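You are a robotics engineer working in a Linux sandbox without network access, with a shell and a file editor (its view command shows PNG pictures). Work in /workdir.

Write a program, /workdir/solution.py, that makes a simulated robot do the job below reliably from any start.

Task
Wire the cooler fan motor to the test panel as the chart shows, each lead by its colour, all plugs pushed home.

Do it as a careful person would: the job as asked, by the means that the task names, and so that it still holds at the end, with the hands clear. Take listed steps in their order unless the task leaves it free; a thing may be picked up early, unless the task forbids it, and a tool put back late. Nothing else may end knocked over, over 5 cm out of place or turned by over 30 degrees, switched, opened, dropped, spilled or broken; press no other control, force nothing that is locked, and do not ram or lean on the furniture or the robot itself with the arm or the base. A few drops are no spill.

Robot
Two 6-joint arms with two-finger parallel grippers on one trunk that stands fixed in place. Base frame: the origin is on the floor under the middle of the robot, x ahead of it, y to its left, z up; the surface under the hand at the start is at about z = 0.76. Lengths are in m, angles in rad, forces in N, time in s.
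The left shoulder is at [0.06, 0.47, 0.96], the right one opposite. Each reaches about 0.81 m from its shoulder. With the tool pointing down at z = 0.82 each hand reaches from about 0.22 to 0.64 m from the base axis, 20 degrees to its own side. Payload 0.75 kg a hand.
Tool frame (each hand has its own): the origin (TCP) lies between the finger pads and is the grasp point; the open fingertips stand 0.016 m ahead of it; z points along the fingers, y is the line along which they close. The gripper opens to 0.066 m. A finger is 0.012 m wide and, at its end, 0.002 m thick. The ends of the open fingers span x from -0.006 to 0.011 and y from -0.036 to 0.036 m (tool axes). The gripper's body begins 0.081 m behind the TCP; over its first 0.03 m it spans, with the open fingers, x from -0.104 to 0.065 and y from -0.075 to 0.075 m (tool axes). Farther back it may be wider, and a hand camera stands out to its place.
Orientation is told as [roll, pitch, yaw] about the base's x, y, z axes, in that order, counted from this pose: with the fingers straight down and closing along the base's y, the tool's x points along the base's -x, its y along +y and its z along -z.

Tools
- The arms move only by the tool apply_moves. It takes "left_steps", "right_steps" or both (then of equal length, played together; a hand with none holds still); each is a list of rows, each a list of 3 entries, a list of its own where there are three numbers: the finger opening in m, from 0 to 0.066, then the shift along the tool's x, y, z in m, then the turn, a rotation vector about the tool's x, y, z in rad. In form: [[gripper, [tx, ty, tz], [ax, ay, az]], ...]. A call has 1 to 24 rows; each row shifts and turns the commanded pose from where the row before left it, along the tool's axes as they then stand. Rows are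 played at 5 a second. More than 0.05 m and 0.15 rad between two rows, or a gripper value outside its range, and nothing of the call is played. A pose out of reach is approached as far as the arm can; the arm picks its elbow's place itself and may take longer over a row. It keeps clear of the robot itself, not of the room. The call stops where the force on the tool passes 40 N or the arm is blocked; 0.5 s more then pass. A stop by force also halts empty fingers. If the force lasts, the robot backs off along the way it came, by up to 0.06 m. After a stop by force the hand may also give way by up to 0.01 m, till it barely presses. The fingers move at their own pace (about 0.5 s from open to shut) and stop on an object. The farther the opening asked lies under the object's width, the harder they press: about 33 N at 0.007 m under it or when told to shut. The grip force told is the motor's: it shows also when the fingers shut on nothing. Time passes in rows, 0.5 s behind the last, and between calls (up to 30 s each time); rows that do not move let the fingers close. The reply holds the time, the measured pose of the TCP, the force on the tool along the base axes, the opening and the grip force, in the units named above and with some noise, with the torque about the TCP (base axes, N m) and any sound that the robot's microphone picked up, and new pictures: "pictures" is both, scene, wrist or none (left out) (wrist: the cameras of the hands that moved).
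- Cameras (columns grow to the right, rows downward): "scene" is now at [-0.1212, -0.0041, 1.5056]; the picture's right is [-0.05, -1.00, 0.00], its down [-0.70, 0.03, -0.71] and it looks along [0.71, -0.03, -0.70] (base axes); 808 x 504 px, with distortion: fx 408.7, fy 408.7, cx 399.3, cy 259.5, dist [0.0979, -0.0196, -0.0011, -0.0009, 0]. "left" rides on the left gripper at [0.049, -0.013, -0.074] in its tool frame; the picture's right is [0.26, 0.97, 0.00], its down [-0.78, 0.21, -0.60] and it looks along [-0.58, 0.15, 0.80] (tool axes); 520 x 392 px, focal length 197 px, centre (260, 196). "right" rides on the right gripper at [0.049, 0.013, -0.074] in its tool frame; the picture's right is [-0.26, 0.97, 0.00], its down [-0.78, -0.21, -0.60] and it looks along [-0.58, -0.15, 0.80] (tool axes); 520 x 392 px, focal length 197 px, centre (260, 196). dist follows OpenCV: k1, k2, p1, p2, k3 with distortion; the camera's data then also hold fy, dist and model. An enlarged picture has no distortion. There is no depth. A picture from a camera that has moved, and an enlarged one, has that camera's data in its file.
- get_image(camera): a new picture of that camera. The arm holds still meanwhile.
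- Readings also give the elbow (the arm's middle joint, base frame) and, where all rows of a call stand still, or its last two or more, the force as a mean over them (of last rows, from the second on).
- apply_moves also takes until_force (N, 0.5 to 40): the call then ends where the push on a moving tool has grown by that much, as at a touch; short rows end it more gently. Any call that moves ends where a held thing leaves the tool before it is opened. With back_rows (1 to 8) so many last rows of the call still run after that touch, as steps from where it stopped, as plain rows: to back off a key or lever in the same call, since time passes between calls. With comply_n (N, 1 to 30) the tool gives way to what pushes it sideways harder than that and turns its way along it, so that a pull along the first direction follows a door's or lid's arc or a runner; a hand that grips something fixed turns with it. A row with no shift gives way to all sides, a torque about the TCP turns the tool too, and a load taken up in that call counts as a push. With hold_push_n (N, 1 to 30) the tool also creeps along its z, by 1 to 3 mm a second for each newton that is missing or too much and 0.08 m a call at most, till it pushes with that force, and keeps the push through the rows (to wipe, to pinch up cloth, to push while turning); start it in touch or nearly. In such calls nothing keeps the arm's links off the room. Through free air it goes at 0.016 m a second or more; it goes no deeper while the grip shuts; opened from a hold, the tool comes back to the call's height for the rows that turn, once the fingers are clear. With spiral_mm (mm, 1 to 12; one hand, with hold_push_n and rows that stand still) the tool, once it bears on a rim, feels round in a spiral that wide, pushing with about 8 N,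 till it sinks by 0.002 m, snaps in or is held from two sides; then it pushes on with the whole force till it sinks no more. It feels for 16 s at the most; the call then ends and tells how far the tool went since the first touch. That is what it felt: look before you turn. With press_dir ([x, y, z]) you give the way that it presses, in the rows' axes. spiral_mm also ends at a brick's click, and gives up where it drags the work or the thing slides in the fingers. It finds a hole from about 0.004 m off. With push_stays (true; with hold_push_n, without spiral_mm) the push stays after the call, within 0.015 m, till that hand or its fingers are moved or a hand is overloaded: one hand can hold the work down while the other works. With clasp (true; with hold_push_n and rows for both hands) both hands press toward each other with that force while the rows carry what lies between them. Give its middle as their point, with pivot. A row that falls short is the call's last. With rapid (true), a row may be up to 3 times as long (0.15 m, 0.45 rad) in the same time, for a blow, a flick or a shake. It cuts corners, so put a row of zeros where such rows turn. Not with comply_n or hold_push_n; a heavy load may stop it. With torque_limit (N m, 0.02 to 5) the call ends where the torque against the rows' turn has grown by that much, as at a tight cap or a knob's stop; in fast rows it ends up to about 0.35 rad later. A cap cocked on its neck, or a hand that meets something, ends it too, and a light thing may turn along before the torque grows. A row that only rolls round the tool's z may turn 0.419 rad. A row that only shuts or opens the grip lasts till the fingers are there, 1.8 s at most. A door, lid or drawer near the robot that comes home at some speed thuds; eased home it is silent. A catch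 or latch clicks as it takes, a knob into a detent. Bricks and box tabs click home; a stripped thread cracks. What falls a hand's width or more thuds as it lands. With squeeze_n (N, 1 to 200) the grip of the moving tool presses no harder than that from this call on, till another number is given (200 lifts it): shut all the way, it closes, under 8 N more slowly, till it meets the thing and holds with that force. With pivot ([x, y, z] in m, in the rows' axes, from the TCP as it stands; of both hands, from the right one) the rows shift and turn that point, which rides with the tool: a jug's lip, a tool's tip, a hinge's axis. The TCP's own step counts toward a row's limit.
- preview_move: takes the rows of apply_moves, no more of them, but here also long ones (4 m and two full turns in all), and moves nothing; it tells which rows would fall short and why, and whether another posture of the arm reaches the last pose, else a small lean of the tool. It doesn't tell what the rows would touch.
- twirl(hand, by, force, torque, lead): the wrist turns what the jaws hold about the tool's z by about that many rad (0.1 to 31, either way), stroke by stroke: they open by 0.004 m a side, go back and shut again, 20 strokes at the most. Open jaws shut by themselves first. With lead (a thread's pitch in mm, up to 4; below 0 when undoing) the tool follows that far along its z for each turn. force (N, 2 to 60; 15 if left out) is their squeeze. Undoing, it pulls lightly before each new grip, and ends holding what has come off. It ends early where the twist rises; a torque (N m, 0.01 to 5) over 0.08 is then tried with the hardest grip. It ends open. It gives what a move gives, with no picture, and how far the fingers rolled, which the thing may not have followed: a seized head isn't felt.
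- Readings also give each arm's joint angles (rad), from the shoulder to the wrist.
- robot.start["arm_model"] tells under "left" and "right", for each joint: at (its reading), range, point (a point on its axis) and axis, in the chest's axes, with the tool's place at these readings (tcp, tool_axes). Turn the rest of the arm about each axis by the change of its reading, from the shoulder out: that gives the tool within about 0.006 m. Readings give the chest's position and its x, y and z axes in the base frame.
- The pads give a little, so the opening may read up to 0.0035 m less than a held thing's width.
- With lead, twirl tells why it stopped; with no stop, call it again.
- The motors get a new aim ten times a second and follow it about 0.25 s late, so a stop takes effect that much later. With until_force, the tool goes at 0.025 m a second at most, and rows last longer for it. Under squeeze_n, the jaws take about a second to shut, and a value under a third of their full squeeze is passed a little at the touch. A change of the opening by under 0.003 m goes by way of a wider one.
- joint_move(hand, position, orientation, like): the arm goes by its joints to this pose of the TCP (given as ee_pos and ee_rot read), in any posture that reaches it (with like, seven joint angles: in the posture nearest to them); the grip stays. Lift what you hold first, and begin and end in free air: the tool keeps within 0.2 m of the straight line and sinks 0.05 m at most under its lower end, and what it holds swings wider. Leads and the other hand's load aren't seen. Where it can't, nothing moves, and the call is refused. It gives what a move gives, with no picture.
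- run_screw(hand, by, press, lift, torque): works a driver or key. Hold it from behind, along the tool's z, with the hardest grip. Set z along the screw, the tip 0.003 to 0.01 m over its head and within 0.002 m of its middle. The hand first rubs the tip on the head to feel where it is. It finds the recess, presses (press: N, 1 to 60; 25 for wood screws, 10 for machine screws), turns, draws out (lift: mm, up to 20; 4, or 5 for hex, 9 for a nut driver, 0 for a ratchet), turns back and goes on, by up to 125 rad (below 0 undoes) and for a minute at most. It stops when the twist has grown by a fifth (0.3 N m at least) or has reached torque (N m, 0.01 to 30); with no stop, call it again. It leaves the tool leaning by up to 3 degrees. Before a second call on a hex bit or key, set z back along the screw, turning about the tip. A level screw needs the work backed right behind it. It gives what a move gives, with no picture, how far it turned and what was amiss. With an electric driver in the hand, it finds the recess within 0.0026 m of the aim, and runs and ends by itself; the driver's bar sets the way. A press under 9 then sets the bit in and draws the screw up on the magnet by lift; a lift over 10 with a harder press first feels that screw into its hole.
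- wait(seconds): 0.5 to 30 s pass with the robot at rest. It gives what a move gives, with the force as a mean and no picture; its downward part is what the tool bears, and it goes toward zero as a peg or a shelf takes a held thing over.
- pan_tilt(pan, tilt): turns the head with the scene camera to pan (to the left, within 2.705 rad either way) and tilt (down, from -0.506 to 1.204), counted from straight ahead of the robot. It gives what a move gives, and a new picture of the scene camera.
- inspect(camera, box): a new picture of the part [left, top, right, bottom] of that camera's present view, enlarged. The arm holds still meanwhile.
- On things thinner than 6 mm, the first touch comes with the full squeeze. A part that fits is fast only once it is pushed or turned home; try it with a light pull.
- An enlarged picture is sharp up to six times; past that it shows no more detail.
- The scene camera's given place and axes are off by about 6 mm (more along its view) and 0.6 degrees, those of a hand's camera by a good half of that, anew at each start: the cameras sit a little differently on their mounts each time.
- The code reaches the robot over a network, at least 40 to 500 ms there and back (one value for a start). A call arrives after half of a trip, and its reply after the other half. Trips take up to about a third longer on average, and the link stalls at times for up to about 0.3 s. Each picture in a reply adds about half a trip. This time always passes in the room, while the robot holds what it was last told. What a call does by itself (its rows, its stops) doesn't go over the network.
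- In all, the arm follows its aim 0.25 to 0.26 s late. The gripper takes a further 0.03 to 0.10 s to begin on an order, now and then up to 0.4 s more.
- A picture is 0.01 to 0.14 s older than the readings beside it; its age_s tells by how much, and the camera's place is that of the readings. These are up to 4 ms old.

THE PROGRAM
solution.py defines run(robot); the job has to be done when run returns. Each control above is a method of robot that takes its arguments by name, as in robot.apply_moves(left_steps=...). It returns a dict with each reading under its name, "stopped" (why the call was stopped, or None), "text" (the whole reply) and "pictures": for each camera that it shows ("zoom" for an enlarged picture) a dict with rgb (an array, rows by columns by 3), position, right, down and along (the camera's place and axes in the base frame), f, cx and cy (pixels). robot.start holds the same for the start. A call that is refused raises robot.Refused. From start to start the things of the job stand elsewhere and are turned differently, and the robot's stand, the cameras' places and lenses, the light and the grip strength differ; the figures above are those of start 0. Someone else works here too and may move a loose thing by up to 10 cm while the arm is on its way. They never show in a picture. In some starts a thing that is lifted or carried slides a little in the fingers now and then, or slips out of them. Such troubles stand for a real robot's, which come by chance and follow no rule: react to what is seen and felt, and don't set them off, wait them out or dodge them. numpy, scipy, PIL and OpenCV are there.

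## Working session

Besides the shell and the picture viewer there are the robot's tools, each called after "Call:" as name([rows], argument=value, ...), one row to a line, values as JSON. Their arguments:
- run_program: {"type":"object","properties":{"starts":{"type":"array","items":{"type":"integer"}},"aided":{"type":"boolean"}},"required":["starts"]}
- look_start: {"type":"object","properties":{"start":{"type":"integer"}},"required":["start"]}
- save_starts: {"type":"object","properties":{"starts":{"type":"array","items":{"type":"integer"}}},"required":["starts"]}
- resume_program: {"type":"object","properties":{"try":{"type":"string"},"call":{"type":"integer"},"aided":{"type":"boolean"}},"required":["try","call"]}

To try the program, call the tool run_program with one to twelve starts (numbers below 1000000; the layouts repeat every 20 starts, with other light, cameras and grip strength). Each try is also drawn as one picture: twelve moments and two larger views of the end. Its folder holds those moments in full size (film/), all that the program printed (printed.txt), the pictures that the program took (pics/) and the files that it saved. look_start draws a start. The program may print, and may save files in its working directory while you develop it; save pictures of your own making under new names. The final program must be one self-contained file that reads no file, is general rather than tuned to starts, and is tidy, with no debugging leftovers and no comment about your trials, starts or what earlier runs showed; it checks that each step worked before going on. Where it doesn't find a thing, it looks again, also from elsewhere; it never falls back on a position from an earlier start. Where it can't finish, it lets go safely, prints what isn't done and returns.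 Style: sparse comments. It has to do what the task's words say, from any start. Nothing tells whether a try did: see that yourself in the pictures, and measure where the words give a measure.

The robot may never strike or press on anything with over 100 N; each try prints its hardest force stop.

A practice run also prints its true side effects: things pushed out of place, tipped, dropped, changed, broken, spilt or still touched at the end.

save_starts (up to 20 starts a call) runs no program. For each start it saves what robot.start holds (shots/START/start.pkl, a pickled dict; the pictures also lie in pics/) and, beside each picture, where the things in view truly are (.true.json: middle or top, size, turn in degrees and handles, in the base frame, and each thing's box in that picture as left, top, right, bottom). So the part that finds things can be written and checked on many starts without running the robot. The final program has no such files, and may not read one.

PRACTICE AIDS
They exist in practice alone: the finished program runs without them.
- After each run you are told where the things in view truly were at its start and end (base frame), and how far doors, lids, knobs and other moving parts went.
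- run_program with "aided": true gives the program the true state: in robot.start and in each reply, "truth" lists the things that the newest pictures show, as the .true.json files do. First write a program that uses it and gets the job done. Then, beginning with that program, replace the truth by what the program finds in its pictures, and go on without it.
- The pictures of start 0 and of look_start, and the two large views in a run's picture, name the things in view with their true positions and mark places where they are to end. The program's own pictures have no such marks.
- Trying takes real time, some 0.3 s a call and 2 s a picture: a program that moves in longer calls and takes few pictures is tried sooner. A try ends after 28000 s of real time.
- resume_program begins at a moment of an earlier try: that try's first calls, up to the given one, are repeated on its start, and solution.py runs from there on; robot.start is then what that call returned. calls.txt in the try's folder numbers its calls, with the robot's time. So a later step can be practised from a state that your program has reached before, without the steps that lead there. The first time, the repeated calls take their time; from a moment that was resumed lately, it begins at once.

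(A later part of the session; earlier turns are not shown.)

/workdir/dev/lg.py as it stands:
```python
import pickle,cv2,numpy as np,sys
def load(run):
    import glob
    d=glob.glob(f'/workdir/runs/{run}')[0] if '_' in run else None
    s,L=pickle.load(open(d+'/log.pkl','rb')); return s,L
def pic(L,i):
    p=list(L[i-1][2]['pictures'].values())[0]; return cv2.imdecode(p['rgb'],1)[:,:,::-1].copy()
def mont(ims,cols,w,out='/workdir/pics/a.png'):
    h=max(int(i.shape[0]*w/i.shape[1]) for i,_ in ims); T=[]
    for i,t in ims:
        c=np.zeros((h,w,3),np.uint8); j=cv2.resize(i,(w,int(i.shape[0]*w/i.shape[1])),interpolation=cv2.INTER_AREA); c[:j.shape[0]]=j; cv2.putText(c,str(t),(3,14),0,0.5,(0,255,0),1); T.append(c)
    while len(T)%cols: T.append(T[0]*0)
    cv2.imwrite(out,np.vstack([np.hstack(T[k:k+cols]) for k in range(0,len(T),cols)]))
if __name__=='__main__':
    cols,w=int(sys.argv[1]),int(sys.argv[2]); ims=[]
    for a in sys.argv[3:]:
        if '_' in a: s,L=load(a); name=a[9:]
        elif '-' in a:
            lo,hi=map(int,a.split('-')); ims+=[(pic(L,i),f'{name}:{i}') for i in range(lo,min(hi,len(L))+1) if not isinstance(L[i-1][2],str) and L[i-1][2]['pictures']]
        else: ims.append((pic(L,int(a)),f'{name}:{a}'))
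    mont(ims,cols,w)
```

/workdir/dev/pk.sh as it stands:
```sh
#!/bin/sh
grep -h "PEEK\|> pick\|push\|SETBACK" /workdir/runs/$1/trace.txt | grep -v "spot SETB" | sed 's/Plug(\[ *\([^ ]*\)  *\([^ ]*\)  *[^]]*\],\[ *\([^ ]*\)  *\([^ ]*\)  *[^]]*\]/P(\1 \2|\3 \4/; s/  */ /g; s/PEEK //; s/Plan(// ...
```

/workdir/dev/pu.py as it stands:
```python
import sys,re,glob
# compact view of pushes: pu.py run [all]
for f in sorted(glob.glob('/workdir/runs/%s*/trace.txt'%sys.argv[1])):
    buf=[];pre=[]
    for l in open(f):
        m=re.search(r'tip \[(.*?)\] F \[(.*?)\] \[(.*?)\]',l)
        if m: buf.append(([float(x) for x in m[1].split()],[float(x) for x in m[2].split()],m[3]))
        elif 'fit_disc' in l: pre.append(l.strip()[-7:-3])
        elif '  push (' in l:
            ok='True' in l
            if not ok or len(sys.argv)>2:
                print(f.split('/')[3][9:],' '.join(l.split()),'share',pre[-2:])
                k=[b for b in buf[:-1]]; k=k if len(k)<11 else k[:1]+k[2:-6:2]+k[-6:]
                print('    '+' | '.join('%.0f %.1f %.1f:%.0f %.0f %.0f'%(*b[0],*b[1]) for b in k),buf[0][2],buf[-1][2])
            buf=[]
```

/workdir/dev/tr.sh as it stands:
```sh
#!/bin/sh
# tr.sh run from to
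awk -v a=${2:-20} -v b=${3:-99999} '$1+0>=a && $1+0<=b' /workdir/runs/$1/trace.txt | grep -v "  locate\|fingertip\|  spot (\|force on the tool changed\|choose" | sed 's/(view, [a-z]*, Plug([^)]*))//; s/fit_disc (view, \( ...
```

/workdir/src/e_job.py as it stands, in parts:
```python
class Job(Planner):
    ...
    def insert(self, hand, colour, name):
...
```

```bash
cd /workdir; python3 dev/pu.py 015 | cut -c1-300; for s in 21 26 36; do echo == $s; dev/pk.sh 015_start$s | grep -v "lifted\|hanging\|touch tcp\|waiting" | sed -n '1,40p' | cut -c1-95; done
```

```text
21 229 push (right, N, 0.3491, 0.0003) -> False share ['0.40', '0.45']
    -5 0.4 1.9:-0 0 -3 | -3 0.6 2.4:-2 -2 -2 | 0 0.6 3.7:-2 -4 -0 | 1 2.5 4.2:-5 -7 3 | 1 4.0 4.5:-5 -1 4 92 92
22 60 push (left, RUN, 0.0000, 0.0003) -> False share ['0.65', '0.50']
    -5 -0.6 0.9:-3 5 2 | -3 0.5 0.2:-3 5 3 | 0 -0.3 -0.2:-4 5 2 | 1 -0.7 -0.3:-6 6 0 | 1 -1.1 -0.2:-8 7 1 | 1 -1.2 -0.3:-7 2 1 | 1 -1.2 -0.3:-7 2 0 | 1 -1.2 -0.4:-7 -1 -0 | 1 -1.1 -0.5:-5 -4 -3 96 96
33 63 push (left, RUN, 0.0000, 0.0003) -> False share ['0.55', '0.47']
    -4 -1.1 0.6:-3 5 0 | -2 0.8 0.3:-4 5 2 | -0 0.0 -0.2:-5 4 2 | 1 -0.8 0.2:-6 6 5 | 1 -1.1 0.1:-8 6 4 | 1 -1.1 0.1:-8 5 3 | 1 -1.2 0.1:-11 6 3 | 1 -1.2 0.1:-10 2 4 | 1 -1.2 0.1:-10 2 5 90 90
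36 237 push (right, N, -0.5236, 0.0003) -> False share ['0.77', '0.62']
    -6 1.6 -0.5:-4 -11 1 | -0 -1.4 -0.3:-4 -6 1 | 4 -0.6 0.7:-4 -6 2 | 7 -0.7 -1.4:-6 -12 2 | 10 -1.1 -1.8:-8 -14 1 | 12 -1.3 -2.0:-12 -13 3 | 13 -1.4 -1.9:-9 -3 2 | 13 -1.5 -2.1:-13 -4 2 | 14 -1.7 -2.1:-17 -8 3 | 14 -1.5 -2.0:-21 -15 2 | 15 -1.6 -2.1:-20 -10 1 | 19 0.0 -2.1:-17 -5 -6 86 85
36 262 push (right, N, -0.5236, 0.0008) -> False share ['0.45', '0.52']
    -6 1.6 0.9:-4 -11 1 | -2 -0.4 0.9:-4 -9 1 | 3 -0.3 0.8:-4 -10 2 | 8 -0.6 0.2:-6 -11 2 | 8 -0.9 -1.2:-9 -11 0 | 12 -1.4 -2.0:-12 -10 -2 | 14 -1.5 -2.2:-15 -13 0 | 15 -1.5 -2.3:-12 -2 0 | 15 -1.8 -2.5:-15 -4 -0 | 16 -1.9 -2.6:-20 -8 -3 | 16 -2.0 -2.7:-19 -2 -1 | 20 -0.7 -2.5:-18 -2 -6 86 88
36 285 push (right, N, -0.5236, -0.0010) -> False share ['0.40', '0.55']
    -5 -0.4 -1.8:-4 -11 1 | -1 -0.1 -1.2:-4 -8 1 | 5 -2.2 -1.6:-6 -10 2 | 10 -0.3 -1.6:-4 -11 1 | 10 0.4 -1.9:-7 -8 2 | 10 0.2 -1.9:-13 -9 1 | 10 0.2 -1.9:-18 -13 1 | 11 0.0 -1.6:-17 -10 -0 | 15 1.0 -0.5:-19 -7 2 | 16 1.4 -0.4:-19 -8 0 | 19 2.2 0.1:-20 -8 0 87 86
36 310 push (right, N, -0.5236, 0.0003) -> False share ['0.45', '0.50']
    -7 -0.4 0.7:-3 -8 1 | -3 0.0 0.4:-4 -10 2 | 2 -0.3 -0.3:-4 -9 0 | 9 -2.2 0.4:-5 -12 2 | 13 -0.0 1.1:-4 -11 2 | 14 0.2 0.9:-7 -7 2 | 14 0.0 0.7:-14 -10 2 | 14 0.0 0.5:-18 -13 4 | 15 -0.0 0.3:-16 -2 4 | 15 -0.1 0.1:-18 1 4 | 17 0.5 0.1:-20 -0 3 | 22 0.8 0.9:-19 -5 -1 87 85
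36 318 push (right, N, -0.5236, 0.0020) -> False share ['0.40', '0.45']
    -4 1.0 5.0:-1 -4 2 86 86
36 341 push (right, N, -0.5236, -0.0020) -> False share ['0.50', '0.52']
    -5 1.2 -0.4:-0 4 2 | -1 -0.4 -2.8:-5 -12 2 | 4 -0.8 -2.6:-4 -10 1 | 10 -0.2 -1.6:-5 -13 2 | 15 -0.8 -1.7:-5 -13 1 | 15 -0.6 -2.3:-8 -15 1 | 16 -0.6 -2.2:-12 -14 0 | 16 -0.7 -2.4:-12 -8 0 | 16 -0.8 -2.3:-13 -5 -0 | 17 -0.5 -2.0:-16 -7 -1 | 20 0.4 -1.3:-18 -11 -3 87 84
36 365 push (right, N, -0.5236, 0.0008) -> False share ['0.47', '0.47']
    -3 1.7 4.7:1 2 3 | 1 -0.1 1.3:-2 -1 2 | 6 -3.3 -1.8:-5 -12 2 | 12 -0.5 -2.1:-5 -14 1 | 16 0.2 -0.5:-6 -14 2 | 17 -0.0 -0.7:-4 -2 3 | 17 0.0 -0.9:-8 -3 3 | 18 -0.1 -1.0:-8 5 3 | 18 -0.2 -1.1:-18 -13 2 | 18 -0.2 -1.1:-14 2 4 | 18 -0.2 -1.2:-17 4 4 | 20 0.3 -1.6:-16 -0 -1 86 85
36 443 push (right, COM, 0.1745, 0.0003) -> False share ['0.60', '0.52']
    -7 0.5 -1.3:-2 -2 -2 | -3 -0.1 -1.3:-1 4 -3 | 0 -1.5 -1.6:-2 3 -4 | 3 0.4 0.7:-2 -0 -4 | 6 -0.7 1.3:-5 -0 -3 | 9 -0.7 1.5:-9 1 -1 | 9 -0.8 1.5:-10 -7 -1 | 10 -0.7 1.7:-11 2 -2 | 10 -0.9 1.5:-15 -6 -1 | 11 -0.6 1.5:-17 0 0 | 11 -0.0 1.6:1 -1 -0 90 86
== 21
 23 > pick (yellow, 0.7 left t16 s0 P(334.8 202.1|-0.11 -0.99,1.00) RUN))
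 44 laid tcp (241,344,96) yaw 36 tilt 37 (256,-19,6|90|-159)
 66 push (left, RUN, 0.0000, 0.0003) -> True
 72 > pick (yellow, 2.8 right t26 s-12 P(265.9 -0.7|0.96 -0.28,1.00) OUT))
 104 push (right, OUT, 0.0000, 0.0003) -> True
 110 > pick (blue, 0.7 left t21 s0 P(479.3 199.4|0.04 -1.,0.94) START))
 129 laid tcp (252,184,98) yaw 36 tilt 44 (303,-97,6|90|-148)
 153 push (left, START, 0.0000, 0.0003) -> True
 159 > pick (blue, 0.3 right t26 s0 P(293.8 -89.4|0.82 -0.58,0.99) 2.5 uF))
 188 push (right, 2.5 uF, 0.0000, 0.0003) -> True
 194 > pick (black, 1.6 right t36 s0 P(466.9 -361.7|-0.03 1.,1.00) N))
 215 laid tcp (331,-58,103) yaw -6 tilt 70 (303,85,6|90|-14)
 229 push (right, N, 0.3491, 0.0003) -> False
 250 push (right, N, 0.3491, 0.0008) -> True
 275 laid tcp (329,-57,99) yaw -5 tilt 61 (259,100,6|90|-24)
 297 push (right, N, 0.1745, 0.0003) -> True
 313 hang SETBACK the right arm did not get through
 314 lay SETBACK the plug slipped out of the fingers
 330 > pick (red, 1.1 right t26 s0 P(279.5 -350.3|-0.24 0.97,1.00) IN))
 362 push (right, IN, -0.1745, 0.0003) -> True
 368 > pick (red, 3.9 right t16 s12 P(338.5 -319.6|1. -0.08,1.00) L))
 398 push (right, L, 0.6981, 0.0003) -> True
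== 26
 23 > pick (yellow, 0.9 left t16 s0 P(350.7 308.6|-0.48 -0.88,1.00) RUN))
 42 laid tcp (343,224,96) yaw 0 tilt 51 (355,9,6|90|26)
 63 push (left, RUN, 0.0000, 0.0003) -> True
 69 > pick (yellow, 2.0 left t31 s24 P(357.9 13.4|0.4 -0.91,0.99) OUT))
 77 pick SETBACK the yellow plug sits badly in the fingers
 86 > pick (yellow, 0.3 right t26 s0 P(348.6 -45.3|0.74 -0.68,1.00) OUT))
 116 push (right, OUT, 0.0000, 0.0003) -> True
 122 > pick (blue, 0.8 left t21 s0 P(495.4 346.|-0. -1.,1.00) START))
 141 laid tcp (342,184,98) yaw 0 tilt 55 (295,-65,6|88|-166)
 161 push (left, START, 0.0000, 0.0003) -> True
 167 > pick (blue, 0.3 right t26 s0 P(305.5 -55.5|0.49 -0.87,1.00) 2.5 uF))
 198 push (right, 2.5 uF, 0.0000, 0.0003) -> True
 204 > pick (black, 1.2 right t26 s0 P(523.3 -236.7|-0.04 1.,0.97) N))
 212 approach SETBACK the plug cannot be brought to N as it is held
 220 > pick (black, 1.1 right t26 s0 P(563.2 -289.6|0.44 0.9,0.86) N))
 238 laid tcp (335,64,103) yaw 5 tilt 60 (325,165,6|89|-128)
 260 push (right, N, 0.3491, 0.0003) -> True
 266 > pick (black, 3.5 left t26 s0 P(323.1 168.4|0.83 0.56,0.79) COM))
 281 insert SETBACK the black plug did not go into COM
 286 look SETBACK the left arm did not get through
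== 36
 23 > pick (yellow, 0.6 left t16 s0 P(304.5 185.3|0.52 -0.85,1.00) RUN))
 42 laid tcp (296,343,97) yaw 29 tilt 50 (242,-7,6|90|-174)
 64 push (left, RUN, 0.0000, 0.0003) -> True
 70 > pick (yellow, 3.5 right t26 s-12 P(242.3 -6.9|0.16 -0.99,0.99) OUT))
 103 push (right, OUT, 0.0000, 0.0003) -> True
 109 > pick (blue, 0.8 left t21 s0 P(457.1 236.3|-0.28 -0.96,1.00) START))
 128 laid tcp (288,193,101) yaw 30 tilt 55 (280,-45,6|90|-127)
 150 push (left, START, 0.0000, 0.0003) -> True
 156 > pick (blue, 0.9 right t26 s0 P(273.7 -48.4|0.83 -0.56,0.99) 2.5 uF))
 186 push (right, 2.5 uF, 0.0000, 0.0003) -> True
 192 > pick (black, 1.1 right t26 s0 P(438.1 -369.3|-0.38 0.93,0.98) N))
 211 laid tcp (277,-160,102) yaw -22 tilt 54 (263,15,6|90|-36)
 237 push (right, N, -0.5236, 0.0003) -> False
 262 push (right, N, -0.5236, 0.0008) -> False
 285 push (right, N, -0.5236, -0.0010) -> False
 310 push (right, N, -0.5236, 0.0003) -> False
 318 push (right, N, -0.5236, 0.0020) -> False
 341 push (right, N, -0.5236, -0.0020) -> False
 365 push (right, N, -0.5236, 0.0008) -> False
 366 insert SETBACK the black plug did not go into N
 374 > pick (black, 0.6 right t26 s-12 P(293.3 -45.3|1. -0.08,0.96) N))
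 403 push (right, N, 0.1745, 0.0003) -> True
 409 > pick (black, 6.2 right t26 s24 P(273.7 64.7|0.74 0.67,0.61) COM))
 443 push (right, COM, 0.1745, 0.0003) -> False
 446 insert SETBACK the black plug sits badly in the fingers
 474 laid tcp (311,-44,98) yaw -7 tilt 60 (249,-5,7|84|-75)
 495 push (right, N, 0.1745, 0.0003) -> True
 501 > pick (black, 3.4 right t10 s-24 P(244.8 -3.4|1. 0.09,0.91) COM))
 505 pick SETBACK the black plug is not where it was seen
 511 > pick (black, 3.3 right t10 s-24 P(244.8 -3.4|1. 0.09,0.90) COM))
 545 push (right, COM, 0.3491, 0.0003) -> True
 551 > pick (red, 1.2 right t26 s0 P(265.5 -395.2|-0.1 0.99,0.97) IN))
 585 push (right, IN, -0.1745, 0.0003) -> True
 591 > pick (red, 0.3 right t26 s0 P(308.5 -346.5|0.79 -0.62,1.00) L))
 620 push (right, L, 0.0000, 0.0003) -> True
```

```bash
cd /workdir; dev/tr.sh 015_start21 250 268 | cut -c1-150; dev/tr.sh 015_start21 298 314| cut -c1-150; python3 - <<'E'
import sys; sys.path.insert(0,'dev')
from lg import *
for run,rng in (('015_start21',list(range(256,268))+list(range(303,314))),('015_start36',range(452,466))):
  st,L=load(run)
  for i in rng:
    n,k,r=L[i-1]
    T={t['name']:t for t in r.get('truth',[])}
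    p=T.get('fan test panel'); 
    if n=='apply_moves': print(i,len(k.get('right_steps',[])),np.round(r['right_ee_pos'],3),r['right_force'],r['right_gripper_width'],r.get('heard'),p and (p['centre'][:2],p['yaw']))
E
```

```text
 250 tip [14.5 -0.2 0.9] F [-1.4 -1.4 1.6] [88]
 250 push (right, N, 0.3491, 0.0008) -> True
 252 > look ()
 256 TRUTH bla(304,84,6|90) bla(382,-61,42|89) blu(308,50,42|90) blu(373,-144,42|90) red(281,-346,6|90) red(324,-336,6|90) yel(306
 256 loose_plugs (black, ) -> (Plug([300.2 70.7 765.9],[0.15 0.99 0. ],0.64))
 256 > unplug (N)
 259 socketed (view, N) -> Plug([380.2 -62.6 802.4],[0.99 -0.1 0. ],0.67)
 261 socketed (view, N) -> Plug([378.8 -62.8 802.3],[0.99 -0.1 0. ],0.62)
 264 ! None pop 
 265 held_plug -> Plug([-0.9 0.4 15.7],[-0.89 0.03 0.46],0.77)
 265 approach (right, N) -> (0.1745, [1.2101 0.4838 1.7913 -0.931 0.7677 2.1195])
 265 > hang (right, black, N, 0.0300)
 299 > look ()
 303 TRUTH bla(261,99,6|90) bla(377,-63,42|89) blu(308,50,42|90) blu(371,-147,42|90) red(281,-346,6|90) red(324,-336,6|90) yel(306
 303 loose_plugs (black, ) -> (Plug([258.8 94.2 765.8],[-0.17 0.98 0. ],0.80))
 303 > unplug (N)
 306 socketed (view, N) -> Plug([374.9 -64.6 802.4],[1. -0.09 0. ],0.68)
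 308 socketed (view, N) -> Plug([373.5 -64.8 802.2],[1. -0.07 0.01],0.76)
 312 held_plug -> Plug([1.7 0.3 14.3],[-0.9 0.02 0.44],0.71)
 312 approach (right, N) -> (0.1745, [1.2012 0.4617 1.8212 -0.9255 0.733 2.0885])
 312 > hang (right, black, N, -0.0200)
 313 ! stopped in row 5 (right hand): the force on the tool passed its limit at 40 N (the readings are from after the None 
 313 hang SETBACK the right arm did not get through
 313 > recover (black)
 313 > lay (right, black)
 314 ! stopped in row 5 (right hand): the held thing left the tool; the commanded pose is now the measured one None 
 314 lay SETBACK the plug slipped out of the fingers
 314 > look ()
257 20 [ 0.339 -0.067  0.845] [-3.0, -5.7, 2.1] 0.0238 None ([0.446, -0.173], -96.0)
258 8 [ 0.374 -0.067  0.845] [-4.2, -7.6, 0.6] 0.0238 None ([0.446, -0.173], -96.0)
260 2 [ 0.374 -0.066  0.832] [1.4, 1.0, 3.6] 0.0238 None ([0.446, -0.173], -96.0)
262 3 [ 0.375 -0.066  0.815] [1.0, 1.0, 3.3] 0.0238 None ([0.446, -0.173], -96.0)
263 1 [ 0.374 -0.066  0.815] [-1.4, -1.6, 3.7] 0.01 None ([0.446, -0.173], -96.0)
264 6 [ 0.333 -0.065  0.81 ] [4.5, 8.7, -5.4] 0.0101 pop ([0.444, -0.173], -94.0)
266 5 [ 0.292 -0.064  0.91 ] [0.6, 0.7, -5.6] 0.0101 None ([0.444, -0.173], -94.0)
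267 12 [ 0.29  -0.065  1.114] [0.2, -4.7, -0.4] 0.01 None ([0.444, -0.173], -94.0)
304 20 [ 0.331 -0.071  0.845] [-2.2, -5.8, 3.5] 0.0236 None ([0.444, -0.173], -94.0)
305 9 [ 0.37  -0.072  0.844] [-5.1, -6.4, 1.9] 0.0236 None ([0.444, -0.173], -94.0)
307 2 [ 0.371 -0.068  0.833] [-0.1, 2.1, 3.3] 0.0236 None ([0.444, -0.173], -94.0)
309 3 [ 0.372 -0.069  0.818] [-0.1, 1.3, 3.0] 0.0236 None ([0.444, -0.173], -94.0)
310 1 [ 0.372 -0.069  0.817] [0.8, 0.8, 4.3] 0.01 None ([0.444, -0.173], -94.0)
311 6 [ 0.355 -0.075  0.819] [15.9, 11.9, -5.9] 0.0101 None ([0.438, -0.175], -91.0)
313 5 [ 0.321 -0.088  0.822] [-4.8, -2.1, 3.3] 0.0099 None ([0.422, -0.182], -83.0)
452 23 [ 0.291 -0.435  1.099] [-5.0, 0.6, -5.7] 0.0259 None ([0.424, -0.158], -96.0)
456 20 [ 0.312 -0.048  0.844] [-0.7, -7.1, 2.4] 0.0235 None ([0.424, -0.158], -96.0)
457 7 [ 0.35  -0.045  0.846] [-3.3, -6.5, 1.4] 0.0235 None ([0.424, -0.158], -96.0)
459 2 [ 0.35  -0.049  0.832] [-0.8, -0.4, 2.8] 0.0235 None ([0.424, -0.158], -96.0)
461 3 [ 0.351 -0.049  0.815] [-1.4, -2.2, 3.7] 0.0235 None ([0.424, -0.158], -96.0)
462 1 [ 0.351 -0.047  0.816] [-0.6, 1.2, 5.0] 0.0099 None ([0.424, -0.158], -96.0)
463 6 [ 0.312 -0.047  0.812] [3.3, 6.5, -5.8] 0.0099 pop ([0.422, -0.159], -96.0)
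465 5 [ 0.268 -0.044  0.909] [1.8, 1.3, -5.0] 0.0099 None ([0.422, -0.159], -96.0)
```

```bash
cd /workdir; cat > dev/pu2.py <<'E'
import sys,re,glob,numpy as np
out=[]
for f in sorted(glob.glob('/workdir/runs/%s*/trace.txt'%sys.argv[1])):
    buf=[];o=[]
    for l in open(f):
        m=re.search(r'tip \[(.*?)\] F \[(.*?)\] \[(.*?)\]',l)
        if m: buf.append(([float(x) for x in m[1].split()],[float(x) for x in m[2].split()],m[3][:3]))
        elif '  push (' in l:
            m=re.search(r'push \((\w)\w+, ([^,]+), ([^,]+),.*-> (\w)',l); k=buf[:-1]
            if k and k[-1][0][0]>6:
                idle=np.median([b[1][0] for b in k if b[0][0]<5] or [0]); peak=idle-min(b[1][0] for b in k); j=k[-2]
                o.append('%s%s r%+d t%s F%.0f (%.0f,%.0f,%.0f)%s'%(m[1],m[2][:3],round(np.degrees(float(m[3]))/10),k[0][2],peak,*j[0],'' if m[4]=='T' else ' FAIL'))
            buf=[]
    print(f.split('/')[3][9:],' | '.join(o))
E
python3 dev/pu2.py 015; python3 dev/pu2.py 014; dev/tr.sh 015_start36 198 222 | grep -v PEEK; python3 dev/lg.py 4 400 015_start36 200-204 214-221
```

```text
21 lRUN r+0 t92 F12 (12,0,-1) | rOUT r+0 t90 F11 (12,-0,-1) | lSTA r+0 t91 F11 (11,-0,1) | r2.5 r+0 t90 F10 (11,0,-0) | rN r+2 t91 F10 (11,-0,1) | rN r+1 t89 F11 (12,-0,-2) | rIN r-1 t92 F9 (11,0,-0) | rL r+4 t90 F11 (11,1,-0)
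22 lRUN r+0 t92 F10 (11,0,1) | rOUT r+0 t90 F10 (12,0,-0) | lSTA r+0 t92 F10 (10,0,-1) | r2.5 r+0 t90 F11 (11,0,-0) | rN r+1 t87 F17 (13,1,-1) | lCOM r+0 t90 F10 (11,-0,0) | rIN r+0 t90 F10 (11,0,0) | rL r+0 t91 F10 (10,0,-0)
26 lRUN r+0 t92 F10 (11,0,0) | rOUT r+0 t91 F12 (13,2,1) | lSTA r+0 t91 F10 (10,-1,-0) | r2.5 r+0 t88 F9 (14,2,1) | rN r+2 t92 F10 (12,0,-1)
29 lRUN r+0 t89 F13 (13,0,1) | lOUT r-4 t89 F10 (11,1,1) | lSTA r+0 t89 F12 (11,0,1) | r2.5 r+0 t91 F9 (12,0,-1) | rN r+1 t89 F12 (16,-0,-2) | lCOM r+1 t85 F20 (14,-0,1) | rIN r+0 t92 F10 (11,-0,-0) | rL r+0 t92 F10 (12,0,0)
33 lRUN r+0 t91 F9 (10,-1,2) | lOUT r-2 t93 F13 (9,-1,-0) | lSTA r+0 t90 F11 (12,-1,0) | l2.5 r-1 t92 F10 (9,-1,0) | rN r+2 t90 F12 (13,1,0) | lCOM r+0 t90 F10 (11,-1,-0) | rIN r+0 t91 F10 (10,1,-0) | rL r+0 t91 F11 (13,1,0)
36 lRUN r+0 t91 F10 (10,-0,-0) | rOUT r+0 t89 F10 (13,-0,-1) | lSTA r+0 t90 F11 (11,0,-0) | r2.5 r+0 t90 F9 (13,-1,-1) | rN r-3 t86 F18 (15,-2,-2) FAIL | rN r-3 t86 F15 (16,-2,-3) FAIL | rN r-3 t87 F16 (16,1,-0) FAIL | rN r-3 t87 F16 (17,0,0) FAIL | rN r-3 t87 F14 (17,-0,-2) FAIL | rN r-3 t86 F18 (18,-0,-1) FAIL | rN r+1 t90 F11 (12,-1,-2) | rCOM r+1 t90 F15 (11,-1,2) FAIL | rN r+1 t89 F10 (13,-0,-2) | rCOM r+2 t90 F14 (12,-1,-1) | rIN r-1 t92 F13 (13,-0,-1) | rL r+0 t90 F11 (12,-0,-1)
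12 lRUN r+0 t92 F12 (13,-1,0) | lOUT r-1 t92 F12 (13,-1,0) | lSTA r+0 t92 F8 (10,-1,-0) | l2.5 r+0 t92 F11 (12,-1,-0) | rN r+2 t89 F11 (10,0,1) | lCOM r+0 t88 F13 (14,-0,-0) | rIN r+0 t91 F9 (10,0,-0) | rL r+0 t91 F11 (11,-0,-0)
13 lRUN r+0 t89 F11 (11,-0,-0) | lOUT r-1 t89 F11 (11,-1,-0) | lSTA r+1 t91 F8 (10,-1,-0) | rN r+0 t91 F11 (12,-1,-1) | rIN r+0 t89 F11 (12,1,-0) | rL r+0 t91 F10 (11,1,-0)
2 lRUN r+0 t91 F9 (13,0,-0) | lOUT r-1 t90 F8 (10,0,-0) | lSTA r+0 t91 F11 (11,-0,-0) | rN r+0 t90 F9 (10,0,-1) | rIN r+0 t93 F11 (10,1,0)
6 lRUN r+0 t92 F10 (9,-0,-0) | lOUT r-1 t89 F8 (9,-0,1) | lSTA r+0 t90 F11 (10,-0,0) | l2.5 r+0 t90 F12 (10,0,-0) | rN r+0 t90 F12 (12,2,-0) | rIN r+0 t91 F10 (12,2,-0) | rL r+0 t91 F10 (13,1,-0)
8 lRUN r+0 t90 F9 (13,0,-0) | lOUT r-3 t90 F8 (11,-0,1) | lSTA r+0 t92 F11 (12,-0,0) | l2.5 r-2 t90 F10 (10,-1,1) | rN r+0 t90 F11 (14,-0,-1) | lCOM r+0 t80 F17 (7,-3,2) FAIL | lCOM r+0 t78 F20 (10,-4,-0) FAIL | rIN r+0 t91 F11 (12,1,-0) | rL r+0 t91 F10 (12,-0,-0)
 198 touch_down (right, [0.4414 -0.3745 0.7792], R) -> -0.0032
 201 held_plug -> Plug([-3.6 -0.6 16.8],[-0.94 -0.02 0.34],0.81)
 201 approach (right, N) -> (-0.5236, [1.3596 0.7343 1.3457 -0.6138 1.4702 1.4419])
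 201 > hang (right, black, N, 0)
 211 > insert (right, black, N)
 211 approach (right, N) -> (-0.5236, [1.3596 0.7343 1.3457 -0.6138 1.4702 1.4419])
 214 sight (view, 1) -> {IN,L}
 216 held_plug -> Plug([-3. -0.4 17.9],[-0.94 0. 0.34],0.76)
 216 disc [0.3348 -0.064 0.802 ] 0.0080) -> ([0.3347 -0.0632 0.8022], 0.7750)
 218 held_plug -> Plug([-3.5 -0.6 18.5],[-0.94 0.01 0.34],0.70)
 218 disc [0.3348 -0.0637 0.802 ] 0.0040) -> ([0.3348 -0.0635 0.8019], 0.6250)
 220 tip [-6. 1.6 -0.5] F [-3.6 -10.8 1. ] [86]
 221 tip [-3.1 0.6 -0.3] F [-2.6 -7.3 2.1] [86]
 222 tip [-0.4 -1.4 -0.3] F [-3.6 -6.5 1. ] [86]
```

View /workdir/pics/a.png

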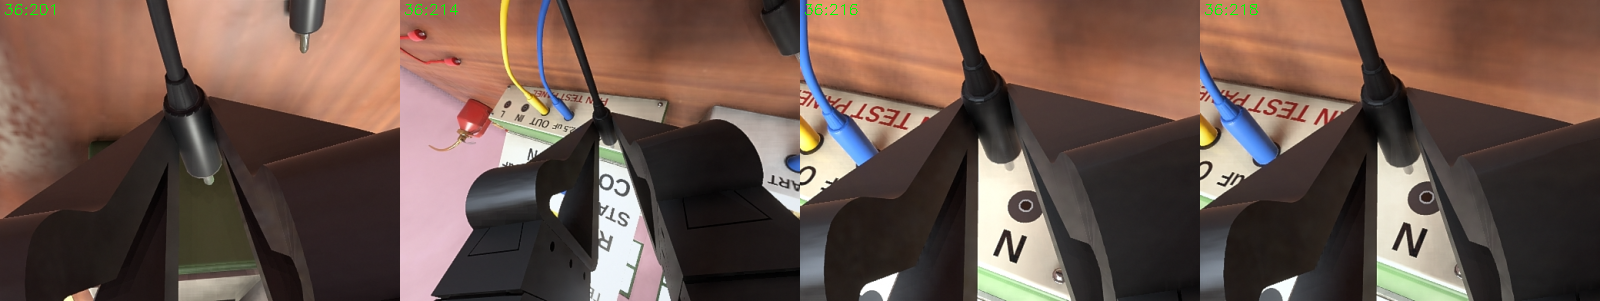

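```bash
cd /workdir; dev/tr.sh 015_start26 262 290 | cut -c1-150;  dev/tr.sh 015_start26 69 78 | cut -c1-150; dev/tr.sh 015_start26 204 213 | cut -c1-150; python3 dev/lg.py 4 450 015_start26 264 266-282 70-77 205-212
```

```text
 262 > look ()
 266 TRUTH bla(323,167,6|90) bla(381,63,42|91) blu(387,-21,42|90) blu(387,185,42|91) red(307,-284,6|90) red(351,-283,6|90) yel(388
 266 loose_plugs (black, ) -> (Plug([323.1 168.4 765.8],[0.83 0.56 0. ],0.79))
 266 > pick (black, Plan(3.5 left t26 s0 Plug([323.1 168.4 765.8],[0.83 0.56 0. ],0.79) COM))
 271 touch_down (left, [0.3182 0.1646 0.7792], R) -> -0.0014
 274 held_plug -> Plug([-3.3 -2.7 17.1],[-0.9 0.03 0.44],0.58)
 274 > insert (left, black, COM)
 274 approach (left, COM) -> (0.0000, [1.1278 0.3159 2.0773 -1.0122 0.6938 1.9536])
 276 PEEK waiting tcp (337,150,88) yaw 0 tilt 37 (381,63,42|91|92)
 277 sight (view, 1) -> {4 uF}
 279 held_plug -> Plug([0.8 0.4 12.8],[-0.9 -0.01 0.43],0.58)
 279 disc [0.4029 0.1483 0.802 ] 0.0080) -> ([0.4029 0.1489 0.802 ], 0.2500)
 281 held_plug -> Plug([1.1 -0.1 12.3],[-0.9 -0.01 0.43],0.47)
 281 disc [0.4029 0.1483 0.802 ] 0.0040) -> ([0.4029 0.1488 0.8021], 0.2000)
 281 insert SETBACK the black plug did not go into COM
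 281 > recover (black)
 281 > lay (left, black)
 283 touch_down (left, [0.2854 0.2074 0.7792], R) -> -0.0013
 285 > look ()
 286 ! stopped in row 8 (left hand): the force on the tool passed its limit at 40 N (the readings are from after the None 
 286 look SETBACK the left arm did not get through
 69 TRUTH bla(471,-240,6|90) bla(515,-238,6|90) blu(461,340,6|90) blu(494,339,6|90) red(307,-284,6|90) red(351,-283,6|90) yel(355,
 69 loose_plugs (yellow, ) -> (Plug([357.9 13.4 765.8],[0.4 -0.91 -0. ],0.99))
 69 > pick (yellow, Plan(2.0 left t31 s24 Plug([357.9 13.4 765.8],[0.4 -0.91 -0. ],0.99) OUT))
 74 touch_down (left, [0.3517 0.0184 0.7794], R) -> -0.0021
 77 held_plug -> Plug([7.1 1.3 14.3],[-0.48 0.06 0.88],0.87)
 77 pick SETBACK the yellow plug sits badly in the fingers
 77 > recover (yellow)
 77 > lay (left, yellow)
 204 TRUTH bla(471,-240,6|90) bla(515,-238,6|90) blu(387,-21,42|89) blu(387,185,42|91) red(307,-284,6|90) red(351,-283,6|90) yel(3
 204 loose_plugs (black, ) -> (Plug([479.1 -238.7 765.9],[-0.04 1. 0. ],0.99), Plug([523.3 -236.7 765.9],[-0.04 1. -0. ],0.97))
 204 > pick (black, Plan(1.2 right t26 s0 Plug([523.3 -236.7 765.9],[-0.04 1. -0. ],0.97) N))
 209 touch_down (right, [0.5236 -0.2424 0.7792], R) -> -0.0016
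 212 held_plug -> Plug([-1.9 -0.3 13.3],[-0.95 0.02 0.31],0.64)
 212 approach SETBACK the plug cannot be brought to N as it is held
 212 > recover (black)
 212 > lay (right, black)
```

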